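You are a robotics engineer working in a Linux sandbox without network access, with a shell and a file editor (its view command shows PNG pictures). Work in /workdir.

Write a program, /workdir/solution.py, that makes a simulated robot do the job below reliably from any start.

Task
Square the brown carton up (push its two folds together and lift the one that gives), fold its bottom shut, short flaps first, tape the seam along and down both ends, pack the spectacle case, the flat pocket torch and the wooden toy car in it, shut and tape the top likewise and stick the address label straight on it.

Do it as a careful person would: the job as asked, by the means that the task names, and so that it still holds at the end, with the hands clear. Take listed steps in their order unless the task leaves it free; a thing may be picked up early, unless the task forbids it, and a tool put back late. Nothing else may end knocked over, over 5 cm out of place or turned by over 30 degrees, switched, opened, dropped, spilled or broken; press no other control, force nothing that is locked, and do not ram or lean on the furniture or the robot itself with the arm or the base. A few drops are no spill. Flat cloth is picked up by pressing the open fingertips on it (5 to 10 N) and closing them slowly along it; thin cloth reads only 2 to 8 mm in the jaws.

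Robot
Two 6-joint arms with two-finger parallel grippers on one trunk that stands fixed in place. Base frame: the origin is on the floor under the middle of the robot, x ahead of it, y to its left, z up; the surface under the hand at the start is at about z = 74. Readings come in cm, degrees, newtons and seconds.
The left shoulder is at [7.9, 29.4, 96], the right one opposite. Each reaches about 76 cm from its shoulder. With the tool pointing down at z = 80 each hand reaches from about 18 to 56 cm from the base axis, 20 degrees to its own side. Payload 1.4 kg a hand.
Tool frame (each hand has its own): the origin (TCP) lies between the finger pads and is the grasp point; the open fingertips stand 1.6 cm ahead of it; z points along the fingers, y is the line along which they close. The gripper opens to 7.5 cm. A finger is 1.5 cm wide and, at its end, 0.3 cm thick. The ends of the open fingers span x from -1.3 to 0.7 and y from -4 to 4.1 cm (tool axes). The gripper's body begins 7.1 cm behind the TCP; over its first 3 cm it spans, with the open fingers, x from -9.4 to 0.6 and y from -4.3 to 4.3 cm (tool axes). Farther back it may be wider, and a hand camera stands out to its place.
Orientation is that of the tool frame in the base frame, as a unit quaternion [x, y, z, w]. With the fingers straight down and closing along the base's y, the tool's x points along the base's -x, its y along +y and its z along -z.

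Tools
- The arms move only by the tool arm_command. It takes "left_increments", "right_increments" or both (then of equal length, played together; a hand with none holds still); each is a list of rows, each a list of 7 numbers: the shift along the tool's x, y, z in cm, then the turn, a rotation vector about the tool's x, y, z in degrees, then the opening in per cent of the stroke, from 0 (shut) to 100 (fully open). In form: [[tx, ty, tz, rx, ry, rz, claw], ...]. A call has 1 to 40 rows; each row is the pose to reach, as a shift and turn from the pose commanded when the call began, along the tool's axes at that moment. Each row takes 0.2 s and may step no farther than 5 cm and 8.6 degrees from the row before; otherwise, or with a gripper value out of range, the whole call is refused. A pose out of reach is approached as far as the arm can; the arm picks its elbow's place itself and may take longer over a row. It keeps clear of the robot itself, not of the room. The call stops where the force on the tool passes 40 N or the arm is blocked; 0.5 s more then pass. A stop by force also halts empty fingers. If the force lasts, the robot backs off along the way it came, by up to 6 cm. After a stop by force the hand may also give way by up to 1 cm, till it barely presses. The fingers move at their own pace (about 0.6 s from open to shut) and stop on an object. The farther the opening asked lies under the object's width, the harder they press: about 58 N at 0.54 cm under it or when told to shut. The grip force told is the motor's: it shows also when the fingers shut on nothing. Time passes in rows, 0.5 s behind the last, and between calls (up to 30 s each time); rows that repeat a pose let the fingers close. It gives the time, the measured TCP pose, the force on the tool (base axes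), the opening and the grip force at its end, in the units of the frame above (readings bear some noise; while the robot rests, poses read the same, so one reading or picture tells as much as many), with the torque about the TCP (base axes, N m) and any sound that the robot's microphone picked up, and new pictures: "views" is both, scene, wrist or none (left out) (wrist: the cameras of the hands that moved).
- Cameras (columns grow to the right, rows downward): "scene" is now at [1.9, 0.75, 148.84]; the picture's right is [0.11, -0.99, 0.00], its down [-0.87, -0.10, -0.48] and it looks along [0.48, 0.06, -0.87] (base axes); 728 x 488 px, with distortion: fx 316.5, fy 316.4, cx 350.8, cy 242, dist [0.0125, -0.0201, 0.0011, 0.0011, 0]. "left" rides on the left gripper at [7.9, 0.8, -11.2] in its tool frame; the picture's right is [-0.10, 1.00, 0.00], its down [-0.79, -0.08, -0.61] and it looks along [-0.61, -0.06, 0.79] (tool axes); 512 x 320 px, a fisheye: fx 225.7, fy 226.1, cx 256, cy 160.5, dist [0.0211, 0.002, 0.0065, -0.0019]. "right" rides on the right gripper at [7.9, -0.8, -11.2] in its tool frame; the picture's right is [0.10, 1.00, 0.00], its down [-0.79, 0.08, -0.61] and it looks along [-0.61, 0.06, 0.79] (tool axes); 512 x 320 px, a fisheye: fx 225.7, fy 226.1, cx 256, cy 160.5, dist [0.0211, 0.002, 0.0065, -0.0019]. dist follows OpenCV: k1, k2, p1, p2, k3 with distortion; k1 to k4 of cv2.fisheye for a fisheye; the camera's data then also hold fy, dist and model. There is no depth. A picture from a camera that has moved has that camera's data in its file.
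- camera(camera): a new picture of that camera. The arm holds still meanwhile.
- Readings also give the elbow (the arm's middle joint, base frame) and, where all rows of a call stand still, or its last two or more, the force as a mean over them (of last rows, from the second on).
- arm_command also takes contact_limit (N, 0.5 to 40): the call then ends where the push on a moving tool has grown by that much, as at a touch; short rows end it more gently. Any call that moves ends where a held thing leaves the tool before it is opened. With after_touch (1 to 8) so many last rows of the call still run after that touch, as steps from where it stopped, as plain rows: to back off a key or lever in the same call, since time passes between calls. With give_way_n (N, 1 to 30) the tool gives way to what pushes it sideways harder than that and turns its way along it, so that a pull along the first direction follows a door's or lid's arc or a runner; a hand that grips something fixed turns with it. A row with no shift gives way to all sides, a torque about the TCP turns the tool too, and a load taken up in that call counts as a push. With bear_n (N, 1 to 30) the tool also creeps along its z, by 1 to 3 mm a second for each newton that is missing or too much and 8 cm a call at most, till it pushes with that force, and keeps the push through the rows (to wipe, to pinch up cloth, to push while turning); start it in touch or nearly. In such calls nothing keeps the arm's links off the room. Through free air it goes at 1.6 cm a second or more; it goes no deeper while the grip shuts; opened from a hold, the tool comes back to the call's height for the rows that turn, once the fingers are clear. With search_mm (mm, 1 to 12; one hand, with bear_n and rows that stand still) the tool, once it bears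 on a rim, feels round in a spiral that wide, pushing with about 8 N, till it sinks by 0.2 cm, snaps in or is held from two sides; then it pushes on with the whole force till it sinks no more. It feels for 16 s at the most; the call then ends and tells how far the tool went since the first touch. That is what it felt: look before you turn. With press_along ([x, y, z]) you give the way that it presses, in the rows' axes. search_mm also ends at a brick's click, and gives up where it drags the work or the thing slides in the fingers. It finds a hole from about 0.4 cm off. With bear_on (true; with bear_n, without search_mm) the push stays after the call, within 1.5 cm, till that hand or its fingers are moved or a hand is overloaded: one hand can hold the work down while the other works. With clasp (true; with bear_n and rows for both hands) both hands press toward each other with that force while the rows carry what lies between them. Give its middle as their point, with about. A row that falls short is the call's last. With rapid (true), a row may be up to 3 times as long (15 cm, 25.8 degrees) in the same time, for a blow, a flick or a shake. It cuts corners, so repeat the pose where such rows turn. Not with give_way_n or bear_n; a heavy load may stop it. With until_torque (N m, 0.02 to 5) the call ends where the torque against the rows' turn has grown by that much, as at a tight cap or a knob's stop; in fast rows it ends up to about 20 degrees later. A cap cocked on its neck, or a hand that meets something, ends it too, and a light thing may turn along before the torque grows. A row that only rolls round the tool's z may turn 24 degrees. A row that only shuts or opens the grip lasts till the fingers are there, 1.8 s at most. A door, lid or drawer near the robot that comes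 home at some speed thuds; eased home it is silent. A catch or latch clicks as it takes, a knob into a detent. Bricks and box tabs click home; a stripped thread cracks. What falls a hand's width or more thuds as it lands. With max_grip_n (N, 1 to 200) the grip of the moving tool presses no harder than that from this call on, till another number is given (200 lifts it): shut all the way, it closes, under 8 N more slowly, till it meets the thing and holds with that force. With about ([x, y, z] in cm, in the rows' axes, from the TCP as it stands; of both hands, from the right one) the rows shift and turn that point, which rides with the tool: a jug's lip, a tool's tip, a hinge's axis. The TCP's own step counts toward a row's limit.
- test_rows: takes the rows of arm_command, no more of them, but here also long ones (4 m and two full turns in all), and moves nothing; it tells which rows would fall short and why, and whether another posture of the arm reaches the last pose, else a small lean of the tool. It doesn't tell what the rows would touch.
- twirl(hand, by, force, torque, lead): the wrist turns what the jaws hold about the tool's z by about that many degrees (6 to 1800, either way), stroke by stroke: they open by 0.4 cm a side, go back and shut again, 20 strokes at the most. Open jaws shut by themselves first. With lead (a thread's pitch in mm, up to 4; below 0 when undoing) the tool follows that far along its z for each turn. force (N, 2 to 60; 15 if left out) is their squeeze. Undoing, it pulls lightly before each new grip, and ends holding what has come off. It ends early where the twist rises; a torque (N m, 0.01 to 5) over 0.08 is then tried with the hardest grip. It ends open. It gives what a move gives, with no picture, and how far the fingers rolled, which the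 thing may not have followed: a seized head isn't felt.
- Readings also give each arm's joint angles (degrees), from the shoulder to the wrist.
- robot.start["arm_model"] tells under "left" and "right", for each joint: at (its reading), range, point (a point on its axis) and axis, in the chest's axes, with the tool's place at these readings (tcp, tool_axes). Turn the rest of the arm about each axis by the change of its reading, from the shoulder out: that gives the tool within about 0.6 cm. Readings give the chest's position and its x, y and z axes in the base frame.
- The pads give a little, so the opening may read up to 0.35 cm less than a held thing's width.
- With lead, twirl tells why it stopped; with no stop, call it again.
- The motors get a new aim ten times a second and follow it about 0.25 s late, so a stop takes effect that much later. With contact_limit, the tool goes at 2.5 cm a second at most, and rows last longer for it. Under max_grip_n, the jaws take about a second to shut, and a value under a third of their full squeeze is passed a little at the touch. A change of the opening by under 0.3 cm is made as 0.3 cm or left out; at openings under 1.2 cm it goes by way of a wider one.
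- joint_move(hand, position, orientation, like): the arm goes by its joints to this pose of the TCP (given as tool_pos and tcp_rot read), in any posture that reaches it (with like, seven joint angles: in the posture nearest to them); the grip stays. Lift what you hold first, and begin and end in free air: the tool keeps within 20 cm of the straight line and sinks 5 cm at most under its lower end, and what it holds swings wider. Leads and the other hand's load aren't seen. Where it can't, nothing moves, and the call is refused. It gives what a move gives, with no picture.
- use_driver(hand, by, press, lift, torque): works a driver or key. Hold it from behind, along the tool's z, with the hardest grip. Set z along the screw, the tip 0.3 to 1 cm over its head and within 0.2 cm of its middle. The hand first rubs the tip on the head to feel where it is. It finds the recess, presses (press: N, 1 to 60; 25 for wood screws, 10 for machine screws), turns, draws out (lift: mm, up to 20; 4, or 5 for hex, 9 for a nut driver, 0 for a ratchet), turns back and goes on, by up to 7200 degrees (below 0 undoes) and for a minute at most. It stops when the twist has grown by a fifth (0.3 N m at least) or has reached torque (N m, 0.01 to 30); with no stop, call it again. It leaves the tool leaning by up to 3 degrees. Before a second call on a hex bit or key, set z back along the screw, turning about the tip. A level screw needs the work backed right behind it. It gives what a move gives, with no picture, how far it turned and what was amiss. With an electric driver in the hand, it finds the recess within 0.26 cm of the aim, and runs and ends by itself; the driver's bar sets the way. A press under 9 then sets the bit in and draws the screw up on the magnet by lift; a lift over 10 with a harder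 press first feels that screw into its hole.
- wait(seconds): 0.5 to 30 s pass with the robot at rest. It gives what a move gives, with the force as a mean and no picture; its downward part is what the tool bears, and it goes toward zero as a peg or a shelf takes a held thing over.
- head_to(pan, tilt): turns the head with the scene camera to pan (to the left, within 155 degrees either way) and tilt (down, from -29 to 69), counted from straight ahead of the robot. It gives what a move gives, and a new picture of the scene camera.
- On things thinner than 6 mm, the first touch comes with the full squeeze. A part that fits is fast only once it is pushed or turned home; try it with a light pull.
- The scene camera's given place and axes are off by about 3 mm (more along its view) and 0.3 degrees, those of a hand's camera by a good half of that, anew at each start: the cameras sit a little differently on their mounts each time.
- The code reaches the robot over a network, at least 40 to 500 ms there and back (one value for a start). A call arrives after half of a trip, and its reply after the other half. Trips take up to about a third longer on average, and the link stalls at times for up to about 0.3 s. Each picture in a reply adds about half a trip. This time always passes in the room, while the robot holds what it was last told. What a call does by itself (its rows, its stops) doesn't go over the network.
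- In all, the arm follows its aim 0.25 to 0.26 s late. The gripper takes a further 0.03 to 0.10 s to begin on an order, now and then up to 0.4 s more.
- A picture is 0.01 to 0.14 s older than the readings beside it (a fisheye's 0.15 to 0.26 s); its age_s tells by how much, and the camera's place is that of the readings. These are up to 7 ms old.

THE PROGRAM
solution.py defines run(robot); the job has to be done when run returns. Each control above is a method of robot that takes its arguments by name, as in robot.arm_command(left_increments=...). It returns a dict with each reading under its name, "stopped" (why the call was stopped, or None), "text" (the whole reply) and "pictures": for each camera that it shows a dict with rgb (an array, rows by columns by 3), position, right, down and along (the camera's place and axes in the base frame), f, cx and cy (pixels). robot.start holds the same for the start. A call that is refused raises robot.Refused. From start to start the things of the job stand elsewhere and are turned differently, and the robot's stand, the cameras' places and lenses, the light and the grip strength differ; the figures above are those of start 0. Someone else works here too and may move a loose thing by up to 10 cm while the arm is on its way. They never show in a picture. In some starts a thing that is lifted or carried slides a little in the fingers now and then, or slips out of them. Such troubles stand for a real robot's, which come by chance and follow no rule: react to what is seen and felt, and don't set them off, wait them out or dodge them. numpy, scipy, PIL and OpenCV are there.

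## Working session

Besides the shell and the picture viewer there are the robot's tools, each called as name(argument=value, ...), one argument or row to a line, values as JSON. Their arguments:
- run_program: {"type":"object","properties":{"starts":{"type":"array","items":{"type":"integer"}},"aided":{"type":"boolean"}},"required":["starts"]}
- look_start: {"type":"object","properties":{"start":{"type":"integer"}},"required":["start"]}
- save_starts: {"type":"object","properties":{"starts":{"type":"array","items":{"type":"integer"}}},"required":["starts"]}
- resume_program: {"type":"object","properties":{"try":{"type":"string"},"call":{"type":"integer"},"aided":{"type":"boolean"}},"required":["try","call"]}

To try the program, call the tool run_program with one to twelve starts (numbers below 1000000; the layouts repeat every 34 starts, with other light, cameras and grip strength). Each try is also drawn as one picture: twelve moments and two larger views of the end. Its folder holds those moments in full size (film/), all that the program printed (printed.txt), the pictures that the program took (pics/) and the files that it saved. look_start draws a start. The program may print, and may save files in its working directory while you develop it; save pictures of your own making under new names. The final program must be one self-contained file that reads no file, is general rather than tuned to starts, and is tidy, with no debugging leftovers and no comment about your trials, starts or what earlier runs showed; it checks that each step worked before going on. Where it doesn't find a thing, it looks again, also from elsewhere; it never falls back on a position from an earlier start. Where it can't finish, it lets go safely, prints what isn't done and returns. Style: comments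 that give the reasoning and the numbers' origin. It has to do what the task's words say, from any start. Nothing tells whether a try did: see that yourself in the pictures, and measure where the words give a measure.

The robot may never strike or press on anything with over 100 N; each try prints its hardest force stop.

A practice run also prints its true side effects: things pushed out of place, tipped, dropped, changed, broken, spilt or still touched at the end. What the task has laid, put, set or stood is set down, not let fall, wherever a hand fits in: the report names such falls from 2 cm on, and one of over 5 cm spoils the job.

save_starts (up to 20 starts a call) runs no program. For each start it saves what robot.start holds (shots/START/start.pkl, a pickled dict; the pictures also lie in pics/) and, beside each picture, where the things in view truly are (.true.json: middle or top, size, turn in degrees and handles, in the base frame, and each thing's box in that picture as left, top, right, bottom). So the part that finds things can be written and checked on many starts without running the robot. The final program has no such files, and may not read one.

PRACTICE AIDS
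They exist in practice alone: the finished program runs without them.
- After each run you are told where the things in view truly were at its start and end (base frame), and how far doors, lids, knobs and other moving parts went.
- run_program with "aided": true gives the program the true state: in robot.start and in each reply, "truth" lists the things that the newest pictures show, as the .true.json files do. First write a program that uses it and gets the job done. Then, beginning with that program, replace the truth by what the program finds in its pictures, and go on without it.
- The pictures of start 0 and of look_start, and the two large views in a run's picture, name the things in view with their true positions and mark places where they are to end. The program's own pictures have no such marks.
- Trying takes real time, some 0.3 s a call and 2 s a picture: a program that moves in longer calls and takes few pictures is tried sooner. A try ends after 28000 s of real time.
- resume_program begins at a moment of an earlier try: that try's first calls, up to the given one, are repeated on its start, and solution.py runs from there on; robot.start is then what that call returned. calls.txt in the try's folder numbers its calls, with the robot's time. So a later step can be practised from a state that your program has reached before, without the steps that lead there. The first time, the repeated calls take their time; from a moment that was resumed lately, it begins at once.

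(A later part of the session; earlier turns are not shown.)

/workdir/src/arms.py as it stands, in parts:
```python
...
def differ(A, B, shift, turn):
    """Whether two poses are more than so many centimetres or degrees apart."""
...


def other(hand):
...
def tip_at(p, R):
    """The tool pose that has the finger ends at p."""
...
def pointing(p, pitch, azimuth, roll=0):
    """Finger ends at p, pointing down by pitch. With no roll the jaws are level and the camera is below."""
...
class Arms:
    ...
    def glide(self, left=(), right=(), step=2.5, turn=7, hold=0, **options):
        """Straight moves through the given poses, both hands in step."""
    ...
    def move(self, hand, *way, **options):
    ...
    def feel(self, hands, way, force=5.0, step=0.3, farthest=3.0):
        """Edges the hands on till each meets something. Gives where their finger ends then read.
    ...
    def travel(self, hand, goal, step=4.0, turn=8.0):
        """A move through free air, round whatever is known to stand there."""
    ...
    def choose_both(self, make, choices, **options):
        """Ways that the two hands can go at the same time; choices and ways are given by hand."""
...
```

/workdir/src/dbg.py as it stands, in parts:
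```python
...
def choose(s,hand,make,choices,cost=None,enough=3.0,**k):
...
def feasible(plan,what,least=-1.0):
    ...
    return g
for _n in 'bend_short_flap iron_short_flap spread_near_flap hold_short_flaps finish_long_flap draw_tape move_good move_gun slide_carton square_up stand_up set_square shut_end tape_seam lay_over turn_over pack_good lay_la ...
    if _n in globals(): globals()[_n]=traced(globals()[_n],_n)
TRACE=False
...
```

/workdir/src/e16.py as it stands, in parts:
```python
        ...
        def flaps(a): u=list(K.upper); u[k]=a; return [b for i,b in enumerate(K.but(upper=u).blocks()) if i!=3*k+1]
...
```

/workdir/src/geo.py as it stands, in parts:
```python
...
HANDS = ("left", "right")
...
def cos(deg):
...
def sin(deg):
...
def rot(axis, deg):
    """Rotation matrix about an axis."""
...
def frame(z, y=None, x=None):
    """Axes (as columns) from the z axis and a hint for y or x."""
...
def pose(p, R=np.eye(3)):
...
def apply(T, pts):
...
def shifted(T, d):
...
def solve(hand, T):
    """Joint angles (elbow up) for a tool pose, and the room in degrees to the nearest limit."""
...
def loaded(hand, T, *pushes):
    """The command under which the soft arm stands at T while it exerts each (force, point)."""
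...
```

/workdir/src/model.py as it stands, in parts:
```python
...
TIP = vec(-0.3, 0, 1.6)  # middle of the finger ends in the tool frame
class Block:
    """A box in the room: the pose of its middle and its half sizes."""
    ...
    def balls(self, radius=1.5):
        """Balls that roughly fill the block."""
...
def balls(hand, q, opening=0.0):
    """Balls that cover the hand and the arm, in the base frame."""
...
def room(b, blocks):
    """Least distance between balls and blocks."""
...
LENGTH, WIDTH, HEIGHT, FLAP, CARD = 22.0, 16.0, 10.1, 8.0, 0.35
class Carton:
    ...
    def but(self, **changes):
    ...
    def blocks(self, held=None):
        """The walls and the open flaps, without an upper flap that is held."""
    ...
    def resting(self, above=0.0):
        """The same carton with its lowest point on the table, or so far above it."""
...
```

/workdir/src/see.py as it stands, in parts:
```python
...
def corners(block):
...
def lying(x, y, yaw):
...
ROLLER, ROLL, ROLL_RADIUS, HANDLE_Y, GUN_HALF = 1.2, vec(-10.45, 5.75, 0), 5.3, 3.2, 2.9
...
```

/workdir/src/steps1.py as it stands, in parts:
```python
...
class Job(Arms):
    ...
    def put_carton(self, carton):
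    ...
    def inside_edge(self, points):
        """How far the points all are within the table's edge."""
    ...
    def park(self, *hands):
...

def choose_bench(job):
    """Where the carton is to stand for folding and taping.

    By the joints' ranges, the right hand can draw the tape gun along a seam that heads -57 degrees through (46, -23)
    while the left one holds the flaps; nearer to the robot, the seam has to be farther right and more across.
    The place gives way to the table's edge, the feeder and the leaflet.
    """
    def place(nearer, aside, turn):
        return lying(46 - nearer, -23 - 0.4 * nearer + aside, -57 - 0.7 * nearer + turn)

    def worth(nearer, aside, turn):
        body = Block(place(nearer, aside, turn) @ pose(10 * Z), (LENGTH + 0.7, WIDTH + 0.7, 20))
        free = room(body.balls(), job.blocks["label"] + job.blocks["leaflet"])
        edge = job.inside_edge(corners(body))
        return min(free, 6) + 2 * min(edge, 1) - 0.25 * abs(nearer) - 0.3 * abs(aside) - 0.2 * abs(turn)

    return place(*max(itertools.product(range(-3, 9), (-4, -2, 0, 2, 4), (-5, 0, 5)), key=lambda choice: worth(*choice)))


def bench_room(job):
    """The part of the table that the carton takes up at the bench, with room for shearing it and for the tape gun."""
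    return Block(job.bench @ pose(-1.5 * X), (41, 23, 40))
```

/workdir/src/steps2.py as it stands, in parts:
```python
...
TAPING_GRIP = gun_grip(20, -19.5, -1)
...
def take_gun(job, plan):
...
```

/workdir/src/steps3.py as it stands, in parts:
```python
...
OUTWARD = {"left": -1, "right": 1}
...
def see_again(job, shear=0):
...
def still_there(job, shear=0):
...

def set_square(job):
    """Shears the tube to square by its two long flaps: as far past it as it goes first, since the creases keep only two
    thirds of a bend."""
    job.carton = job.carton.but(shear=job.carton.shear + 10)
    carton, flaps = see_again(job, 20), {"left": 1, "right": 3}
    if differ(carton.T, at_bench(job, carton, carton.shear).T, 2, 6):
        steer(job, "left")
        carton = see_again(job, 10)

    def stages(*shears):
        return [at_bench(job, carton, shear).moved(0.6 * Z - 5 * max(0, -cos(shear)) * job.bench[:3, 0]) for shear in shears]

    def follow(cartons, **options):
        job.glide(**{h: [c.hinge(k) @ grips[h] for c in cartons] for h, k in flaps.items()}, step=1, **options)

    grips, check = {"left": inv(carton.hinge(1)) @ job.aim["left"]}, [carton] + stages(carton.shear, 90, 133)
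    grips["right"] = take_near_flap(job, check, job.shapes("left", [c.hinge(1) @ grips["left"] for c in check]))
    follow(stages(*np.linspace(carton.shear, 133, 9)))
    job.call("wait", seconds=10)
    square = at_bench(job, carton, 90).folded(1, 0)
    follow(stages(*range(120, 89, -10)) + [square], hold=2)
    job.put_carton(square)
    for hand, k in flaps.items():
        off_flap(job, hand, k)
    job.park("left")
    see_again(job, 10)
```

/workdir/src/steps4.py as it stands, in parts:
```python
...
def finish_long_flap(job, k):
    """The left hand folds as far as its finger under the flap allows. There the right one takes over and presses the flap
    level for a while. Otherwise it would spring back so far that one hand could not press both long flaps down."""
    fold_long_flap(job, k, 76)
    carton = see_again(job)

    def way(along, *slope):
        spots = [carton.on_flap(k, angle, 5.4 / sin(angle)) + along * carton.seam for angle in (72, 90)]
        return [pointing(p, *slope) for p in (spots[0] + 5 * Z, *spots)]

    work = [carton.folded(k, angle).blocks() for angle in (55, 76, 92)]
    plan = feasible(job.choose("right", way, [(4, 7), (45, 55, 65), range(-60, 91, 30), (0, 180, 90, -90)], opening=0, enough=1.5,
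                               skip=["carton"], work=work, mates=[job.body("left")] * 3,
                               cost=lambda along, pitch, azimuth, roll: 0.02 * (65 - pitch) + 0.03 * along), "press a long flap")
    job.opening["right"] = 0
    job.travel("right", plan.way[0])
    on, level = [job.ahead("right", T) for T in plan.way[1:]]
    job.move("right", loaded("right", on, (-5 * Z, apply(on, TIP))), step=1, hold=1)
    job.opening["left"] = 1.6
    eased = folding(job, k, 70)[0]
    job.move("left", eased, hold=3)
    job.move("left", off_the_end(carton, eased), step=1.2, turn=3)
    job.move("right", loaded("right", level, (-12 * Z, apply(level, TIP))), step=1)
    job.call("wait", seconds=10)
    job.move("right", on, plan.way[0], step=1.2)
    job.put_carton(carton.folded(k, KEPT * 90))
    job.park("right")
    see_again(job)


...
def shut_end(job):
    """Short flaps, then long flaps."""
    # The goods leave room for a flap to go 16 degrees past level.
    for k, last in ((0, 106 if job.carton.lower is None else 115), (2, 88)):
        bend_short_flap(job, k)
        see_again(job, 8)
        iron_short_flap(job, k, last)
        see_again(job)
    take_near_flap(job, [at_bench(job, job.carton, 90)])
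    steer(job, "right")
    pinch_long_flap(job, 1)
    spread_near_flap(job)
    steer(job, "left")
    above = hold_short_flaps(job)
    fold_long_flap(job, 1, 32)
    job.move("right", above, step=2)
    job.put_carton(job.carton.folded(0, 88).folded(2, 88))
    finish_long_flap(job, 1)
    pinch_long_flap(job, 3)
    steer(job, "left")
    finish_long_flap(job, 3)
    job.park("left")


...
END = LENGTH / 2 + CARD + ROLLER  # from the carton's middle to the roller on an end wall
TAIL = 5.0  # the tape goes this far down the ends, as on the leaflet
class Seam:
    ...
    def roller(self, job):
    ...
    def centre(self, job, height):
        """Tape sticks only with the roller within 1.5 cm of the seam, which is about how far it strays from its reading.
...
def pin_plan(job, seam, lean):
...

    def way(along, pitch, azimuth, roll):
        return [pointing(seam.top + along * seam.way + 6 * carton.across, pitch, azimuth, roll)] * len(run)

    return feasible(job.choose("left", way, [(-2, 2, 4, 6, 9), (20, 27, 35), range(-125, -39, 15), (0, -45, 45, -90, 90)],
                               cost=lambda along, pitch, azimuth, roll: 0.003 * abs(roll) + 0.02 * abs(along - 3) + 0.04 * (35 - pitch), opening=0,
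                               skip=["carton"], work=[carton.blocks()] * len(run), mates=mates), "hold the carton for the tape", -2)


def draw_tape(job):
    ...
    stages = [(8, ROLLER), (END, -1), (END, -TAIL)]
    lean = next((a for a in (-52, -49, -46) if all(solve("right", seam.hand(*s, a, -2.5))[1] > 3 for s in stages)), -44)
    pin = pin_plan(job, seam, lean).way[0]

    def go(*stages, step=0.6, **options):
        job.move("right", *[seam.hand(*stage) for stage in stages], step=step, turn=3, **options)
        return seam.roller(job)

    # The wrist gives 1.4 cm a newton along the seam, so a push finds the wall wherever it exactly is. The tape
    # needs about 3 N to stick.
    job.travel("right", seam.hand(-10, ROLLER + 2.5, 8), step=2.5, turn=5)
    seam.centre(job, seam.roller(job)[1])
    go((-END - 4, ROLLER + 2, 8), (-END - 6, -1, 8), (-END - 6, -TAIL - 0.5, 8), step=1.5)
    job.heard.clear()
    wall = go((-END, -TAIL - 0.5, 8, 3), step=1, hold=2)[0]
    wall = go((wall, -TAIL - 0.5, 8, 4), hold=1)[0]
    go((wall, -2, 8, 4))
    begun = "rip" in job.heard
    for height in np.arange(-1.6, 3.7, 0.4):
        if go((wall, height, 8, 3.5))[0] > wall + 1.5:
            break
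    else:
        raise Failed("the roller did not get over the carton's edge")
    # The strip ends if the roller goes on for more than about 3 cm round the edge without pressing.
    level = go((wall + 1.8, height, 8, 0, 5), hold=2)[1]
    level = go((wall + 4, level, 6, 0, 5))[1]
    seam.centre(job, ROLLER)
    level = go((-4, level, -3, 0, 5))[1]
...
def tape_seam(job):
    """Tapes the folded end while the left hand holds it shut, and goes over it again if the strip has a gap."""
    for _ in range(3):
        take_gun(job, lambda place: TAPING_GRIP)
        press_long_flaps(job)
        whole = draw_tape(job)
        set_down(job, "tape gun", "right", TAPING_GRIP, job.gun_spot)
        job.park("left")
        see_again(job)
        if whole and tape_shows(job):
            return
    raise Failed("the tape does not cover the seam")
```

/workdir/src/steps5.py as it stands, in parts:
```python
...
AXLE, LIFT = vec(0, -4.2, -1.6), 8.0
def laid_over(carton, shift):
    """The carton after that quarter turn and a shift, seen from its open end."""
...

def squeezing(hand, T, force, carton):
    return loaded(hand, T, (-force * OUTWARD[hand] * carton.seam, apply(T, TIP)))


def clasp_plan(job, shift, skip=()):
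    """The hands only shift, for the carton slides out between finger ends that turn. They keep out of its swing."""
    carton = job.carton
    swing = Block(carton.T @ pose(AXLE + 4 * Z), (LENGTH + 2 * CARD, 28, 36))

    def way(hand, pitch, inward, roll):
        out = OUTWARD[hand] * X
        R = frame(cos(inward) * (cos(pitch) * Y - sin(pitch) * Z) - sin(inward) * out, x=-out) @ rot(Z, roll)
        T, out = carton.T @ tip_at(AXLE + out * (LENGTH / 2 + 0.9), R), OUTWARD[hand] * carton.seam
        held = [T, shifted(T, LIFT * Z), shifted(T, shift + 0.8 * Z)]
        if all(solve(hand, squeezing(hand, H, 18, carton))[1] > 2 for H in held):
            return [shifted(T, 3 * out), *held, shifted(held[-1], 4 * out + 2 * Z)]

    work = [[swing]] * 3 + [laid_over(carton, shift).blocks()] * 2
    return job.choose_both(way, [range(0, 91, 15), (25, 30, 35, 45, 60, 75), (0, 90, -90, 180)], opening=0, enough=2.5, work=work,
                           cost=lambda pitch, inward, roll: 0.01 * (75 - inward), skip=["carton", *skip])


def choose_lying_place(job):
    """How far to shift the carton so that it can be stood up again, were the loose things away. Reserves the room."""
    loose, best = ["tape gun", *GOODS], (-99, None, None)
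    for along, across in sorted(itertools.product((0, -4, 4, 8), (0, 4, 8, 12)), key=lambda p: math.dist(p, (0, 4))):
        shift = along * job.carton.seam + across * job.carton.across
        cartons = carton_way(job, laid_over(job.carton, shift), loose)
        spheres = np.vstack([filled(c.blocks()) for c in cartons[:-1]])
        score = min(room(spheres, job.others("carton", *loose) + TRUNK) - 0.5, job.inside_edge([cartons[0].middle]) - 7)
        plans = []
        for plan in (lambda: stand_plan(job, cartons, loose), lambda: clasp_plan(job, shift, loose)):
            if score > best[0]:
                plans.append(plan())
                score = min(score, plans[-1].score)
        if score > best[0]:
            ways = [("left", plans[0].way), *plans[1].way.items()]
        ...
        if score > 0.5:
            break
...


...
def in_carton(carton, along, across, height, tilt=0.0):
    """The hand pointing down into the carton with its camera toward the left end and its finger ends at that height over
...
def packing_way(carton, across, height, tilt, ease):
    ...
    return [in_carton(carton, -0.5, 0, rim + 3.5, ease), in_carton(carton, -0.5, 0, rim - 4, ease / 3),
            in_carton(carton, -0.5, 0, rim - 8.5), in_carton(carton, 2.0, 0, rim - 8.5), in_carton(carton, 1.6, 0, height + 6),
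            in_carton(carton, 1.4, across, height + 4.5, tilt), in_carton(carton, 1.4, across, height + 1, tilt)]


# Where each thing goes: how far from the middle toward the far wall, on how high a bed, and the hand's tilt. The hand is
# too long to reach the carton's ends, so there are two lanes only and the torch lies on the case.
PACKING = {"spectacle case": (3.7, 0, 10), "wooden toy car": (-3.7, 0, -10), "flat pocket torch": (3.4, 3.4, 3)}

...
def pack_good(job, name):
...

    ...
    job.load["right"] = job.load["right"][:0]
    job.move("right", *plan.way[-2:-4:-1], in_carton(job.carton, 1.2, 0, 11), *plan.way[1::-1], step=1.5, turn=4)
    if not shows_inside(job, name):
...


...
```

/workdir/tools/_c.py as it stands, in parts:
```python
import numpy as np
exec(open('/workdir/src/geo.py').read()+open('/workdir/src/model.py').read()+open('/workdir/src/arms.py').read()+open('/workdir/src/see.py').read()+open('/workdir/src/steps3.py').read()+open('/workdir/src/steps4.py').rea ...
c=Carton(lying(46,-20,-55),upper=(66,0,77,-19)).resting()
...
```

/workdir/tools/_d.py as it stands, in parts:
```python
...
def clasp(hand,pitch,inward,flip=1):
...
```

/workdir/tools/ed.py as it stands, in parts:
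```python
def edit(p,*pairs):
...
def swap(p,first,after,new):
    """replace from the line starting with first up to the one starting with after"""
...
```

```bash
cd /workdir
cat > /tmp/e.py <<'EOF'
exec(open('/workdir/tools/ed.py').read())
# ---- places
swap('steps1.py','def choose_bench(job):','def bench_room(job):','''def footing(job, place, overhang):
    """How well the carton stands there: away from the feeder and the leaflet, and not farther over the table's edge."""
    body = Block(place @ pose(10 * Z), (LENGTH + 0.7, WIDTH + 0.7, 20))
    free = room(body.balls(), job.blocks["label"] + job.blocks["leaflet"])
    return min(free, 6) + 2 * min(job.inside_edge(corners(body)) + overhang, 0)


def choose_bench(job):
    """Where the carton is to stand for folding and packing.

    By the joints' ranges, both hands can pinch its flaps if its seam heads -57 degrees through (46, -23). Nearer to the
    robot, the seam has to be farther right and more across, or the left hand would meet the robot's stand.
    """
    def place(nearer, aside, turn):
        return lying(46 - nearer, -23 - 0.4 * nearer + aside, -57 - 0.7 * nearer + turn)

    def worth(nearer, aside, turn):
        return footing(job, place(nearer, aside, turn), -1) - 0.25 * abs(nearer) - 0.3 * abs(aside) - 0.2 * abs(turn)

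    return place(*max(itertools.product(range(-3, 9), (-4, -2, 0, 2, 4), (-5, 0, 5)), key=lambda choice: worth(*choice)))


def taping_place(job):
    """Around (42.5, -19.5) and with a heading of -50 degrees, the gun reaches both ends and the arms pass each other."""
    return max((lying(42.5 + x, -19.5 + y, -50) for x in (-2, 0, 1.5, 3) for y in (-3, 0, 2)),
               key=lambda T: footing(job, T, 2) - 0.5 * math.dist(T[:2, 3], (42.5, -19.5)))


''')
edit('steps3.py','''def set_square(job):''','''def on_end_wall(carton, hand, point, pitch, inward, roll):
    """The closed finger ends at that point of an end wall. With inward at 90 degrees they would be square to it."""
    out = OUTWARD[hand] * X
    R = frame(cos(inward) * (cos(pitch) * Y - sin(pitch) * Z) - sin(inward) * out, x=-out) @ rot(Z, roll)
    return carton.T @ tip_at(point + out * (LENGTH / 2 + 0.9), R)


def squeezing(hand, T, force, carton):
    return loaded(hand, T, (-force * OUTWARD[hand] * carton.seam, apply(T, TIP)))


def choose_clasp(job, way, work, skip=()):
    return job.choose_both(way, [range(0, 91, 15), (25, 30, 35, 45, 60, 75), (0, 90, -90, 180)], opening=0, enough=2.5, work=work,
                           cost=lambda pitch, inward, roll: 0.01 * (75 - inward), skip=["carton", *skip])


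def slide_to(job, place, shift, turn):
    """Slides the standing carton between two finger ends, unless it is within so many centimetres and degrees of the place."""
    for _ in range(3):
        carton, goal = job.carton, job.carton.but(T=place).resting()
        if not differ(carton.T, goal.T, shift, turn):
            return

        def way(hand, *slope):
            T, there = [on_end_wall(c, hand, 0 * Z, *slope) for c in (carton, goal)]
            there = tip_at(apply(there, TIP), T[:3, :3])
            return [shifted(T, 3 * OUTWARD[hand] * carton.seam), T, there, shifted(there, 3 * OUTWARD[hand] * goal.seam + 2 * Z)]

        plan = choose_clasp(job, way, [carton.blocks()] * 2 + [goal.blocks()] * 2)
        if plan.score < -1.5:
            return
        for hand in HANDS:
            job.opening[hand] = 0
            job.travel(hand, plan.way[hand][0])
        if still_there(job):
            job.glide(**{h: [squeezing(h, plan.way[h][i], force, c) for i, force, c in
                             ((1, 0, carton), (1, 12, carton), (2, 12, goal), (2, 0, goal), (3, 0, goal))] for h in HANDS}, step=0.8)
            job.put_carton(goal)
            see_again(job)


def set_square(job):''')
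swap('steps5.py','def squeezing(hand','def choose_lying_place','''def clasp_plan(job, shift, skip=()):
    """The hands only shift, for the carton slides out between finger ends that turn. They keep out of its swing."""
    carton = job.carton
    swing = Block(carton.T @ pose(AXLE + 4 * Z), (LENGTH + 2 * CARD, 28, 36))

    def way(hand, *slope):
        T, out = on_end_wall(carton, hand, AXLE, *slope), OUTWARD[hand] * carton.seam
        held = [T, shifted(T, LIFT * Z), shifted(T, shift + 0.8 * Z)]
        if all(solve(hand, squeezing(hand, H, 18, carton))[1] > 2 for H in held):
            return [shifted(T, 3 * out), *held, shifted(held[-1], 4 * out + 2 * Z)]

    return choose_clasp(job, way, [[swing]] * 3 + [laid_over(carton, shift).blocks()] * 2, skip)


''')
# ---- long flaps
edit('steps4.py','''    job.move("right", loaded("right", on, (-5 * Z, apply(on, TIP))), step=1, hold=1)
''','''    job.move("right", shifted(on, 2.2 * Z), step=1)
    job.feel(["right"], -Z, 4, 0.35, 3.2)
''','(-12 * Z, apply(level, TIP))','(-8 * Z, apply(level, TIP))')
edit('steps4.py','''    """Short flaps, then long flaps."""
''','''    """Short flaps, then long flaps."""
    slide_to(job, job.bench, 2.5, 6)
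    job.park("left")
''')
# ---- taping
edit('steps4.py','''    def way(along, pitch, azimuth, roll):
        return [pointing(seam.top + along * seam.way + 6 * carton.across, pitch, azimuth, roll)] * len(run)

    return feasible(job.choose("left", way, [(-2, 2, 4, 6, 9), (20, 27, 35), range(-125, -39, 15), (0, -45, 45, -90, 90)],
                               cost=lambda along, pitch, azimuth, roll: 0.003 * abs(roll) + 0.02 * abs(along - 3) + 0.04 * (35 - pitch), opening=0,
                               skip=["carton"], work=[carton.blocks()] * len(run), mates=mates), "hold the carton for the tape", -2)
''','''    def way(along, *slope):
        return [pointing(seam.top + along * seam.way + 6 * carton.across, *slope)] * len(run)

    def cost(along, pitch, azimuth, roll):
        return 0.003 * abs(roll) + 0.02 * abs(along - 3) + 0.04 * (35 - pitch)

    return feasible(job.choose("left", way, [(0, 3, 5, 7), (15, 20, 27, 35), range(-120, -59, 10), (0, -45, 45, -90, 90)], cost,
                               opening=0, skip=["carton"], work=[carton.blocks()] * len(run), mates=mates),
                    "hold the carton for the tape", -3)
''')
swap('steps4.py','    # The wrist gives 1.4 cm a newton','    for height in np.arange(-1.6, 3.7, 0.4):','''    job.travel("right", seam.hand(-10, ROLLER + 2.5, 4), step=2.5, turn=5)
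    seam.centre(job, seam.roller(job)[1])
    go((-END - 4, ROLLER + 2, 0), (-END - 6, -1, 4), (-END - 6, -TAIL - 0.5, 8), step=1.5)
    job.heard.clear()
    # The wrist gives 1.4 cm a newton along the seam, so a push finds the wall wherever it exactly is.
    wall, middle = go((-END, -TAIL - 0.5, 8, 3), step=1, hold=2)[0], seam.aside
    for push, aside in ((4.5, 0), (6, 0), (6, 0.7), (6, -0.7), (7, 0)):
        seam.aside = middle + aside
        wall = go((wall, -TAIL - 0.5, 8, push), hold=2)[0]
        go((wall, -TAIL + 1.5, 8, push), hold=1)
        begun = "rip" in job.heard
        if TRACE: print("   wall", len(LOG) - 1, push, aside, begun)
        if begun:
            break
        go((wall, -TAIL + 1.5, 8, 0), (wall, -TAIL - 0.5, 8, 0), step=1)
    go((wall, -2, 8, push))
''')
edit('steps4.py','''        if go((wall, height, 8, 3.5))[0] > wall + 1.5:''','''        if go((wall, height, 8, 4))[0] > wall + 1.5:''')
edit('steps4.py','''    for _ in range(3):
        take_gun(job, lambda place: TAPING_GRIP)''','''    for _ in range(3):
        slide_to(job, taping_place(job), 2.2, 4)
        take_gun(job, lambda place: TAPING_GRIP)''')
# ---- packing
edit('steps5.py','''in_carton(carton, 2.0, 0, rim - 8.5), in_carton(carton, 1.6, 0, height + 6),
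            in_carton(carton, 1.4, across, height + 4.5, tilt), in_carton(carton, 1.4, across, height + 1, tilt)]''',
'''in_carton(carton, 2.0, 0, rim - 8.5),
            in_carton(carton, 1.6, across, rim - 9, tilt), in_carton(carton, 1.4, across, height + 1, tilt)]''',
'''# too long to reach the carton's ends, so there are two lanes only and the torch lies on the case.
PACKING = {"spectacle case": (3.7, 0, 10), "wooden toy car": (-3.7, 0, -10), "flat pocket torch": (3.4, 3.4, 3)}''',
'''# too long to reach the carton's ends, so there are two lanes only and the torch lies on the case. The wrist's motor
# stands out toward the far flap, so that lane is nearer to the middle.
PACKING = {"spectacle case": (-3.8, 0, -10), "wooden toy car": (3.0, 0, 12), "flat pocket torch": (-3.5, 3.4, -3)}''',
'''    job.move("right", *plan.way[-2:-4:-1], in_carton(job.carton, 1.2, 0, 11), *plan.way[1::-1], step=1.5, turn=4)''',
'''    job.move("right", plan.way[-2], in_carton(job.carton, 1.2, 0, 11), *plan.way[1::-1], step=1.5, turn=4)''')
edit('dbg.py',"'bend_short_flap iron_short_flap","'slide_to bend_short_flap iron_short_flap")
EOF
./py /tmp/e.py && ./build e40 && time LIM=0.3 ./py tools/dry.py
```

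```text
take a long flap l own@1 => 0:-0.2 1:-0.2 2:-0.2 3:-0.2 4:-0.2 6:-0.2 7:-0.2 10:-0.2 (+17)
move the flat pocket torch None -  => 5:-99.0 
FAILED Failed('found no way to move the flat pocket torch') 1285', 'take_good:1240', 'take:1170', 'plan:1280'] => 5 
reach the carton's folds l label@7 r q3@6 => 6:-0.6 
stand the carton up l work12/ball29@1 => 6:0.2 
move the flat pocket torch  => 8:0.0 32:-1.0 
hold the short flaps r q5@2 => 8:0.2 8:0.2 14:0.2 14:0.2 18:0.2 18:0.2 
reach the carton's folds l own@0 r own@5 => 9:0.1 12:-1.1 
stand the carton up l work6/ball23@10 => 9:-1.0 22:-1.0 
take a long flap l own@5 => 9:0.2 12:-5.7 
take a long flap l work3/ball8@3 => 9:-1.1 22:-0.9 25:-1.1 33:-0.9 
stand the carton up l own@0 => 12:-1.5 12:-0.1 
hold the short flaps r mate@1 => 12:0.1 
FAILED Failed('found no way to take a long flap') shut_end:2053', 'pinch_long_flap:1913'] => 12 
reach the carton's folds l label@7 r own@5 => 22:-1.1 
move the tape gun r reach@0 => 23:0.2 
slide the carton l label@5 r reach@0 => 25:-1.5 
reach the carton's folds l label@4 r tape gun@1 => 28:0.1 
reach the carton's folds l spectacle case@1 r own@5 => 31:-0.1 
reach the carton's folds l reach@7 r own@5 => 33:0.1 
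stand the carton up l work6/ball23@8 => 33:-1.0 
real	8m45.397s
user	16m39.002s
sys	0m0.486s
```

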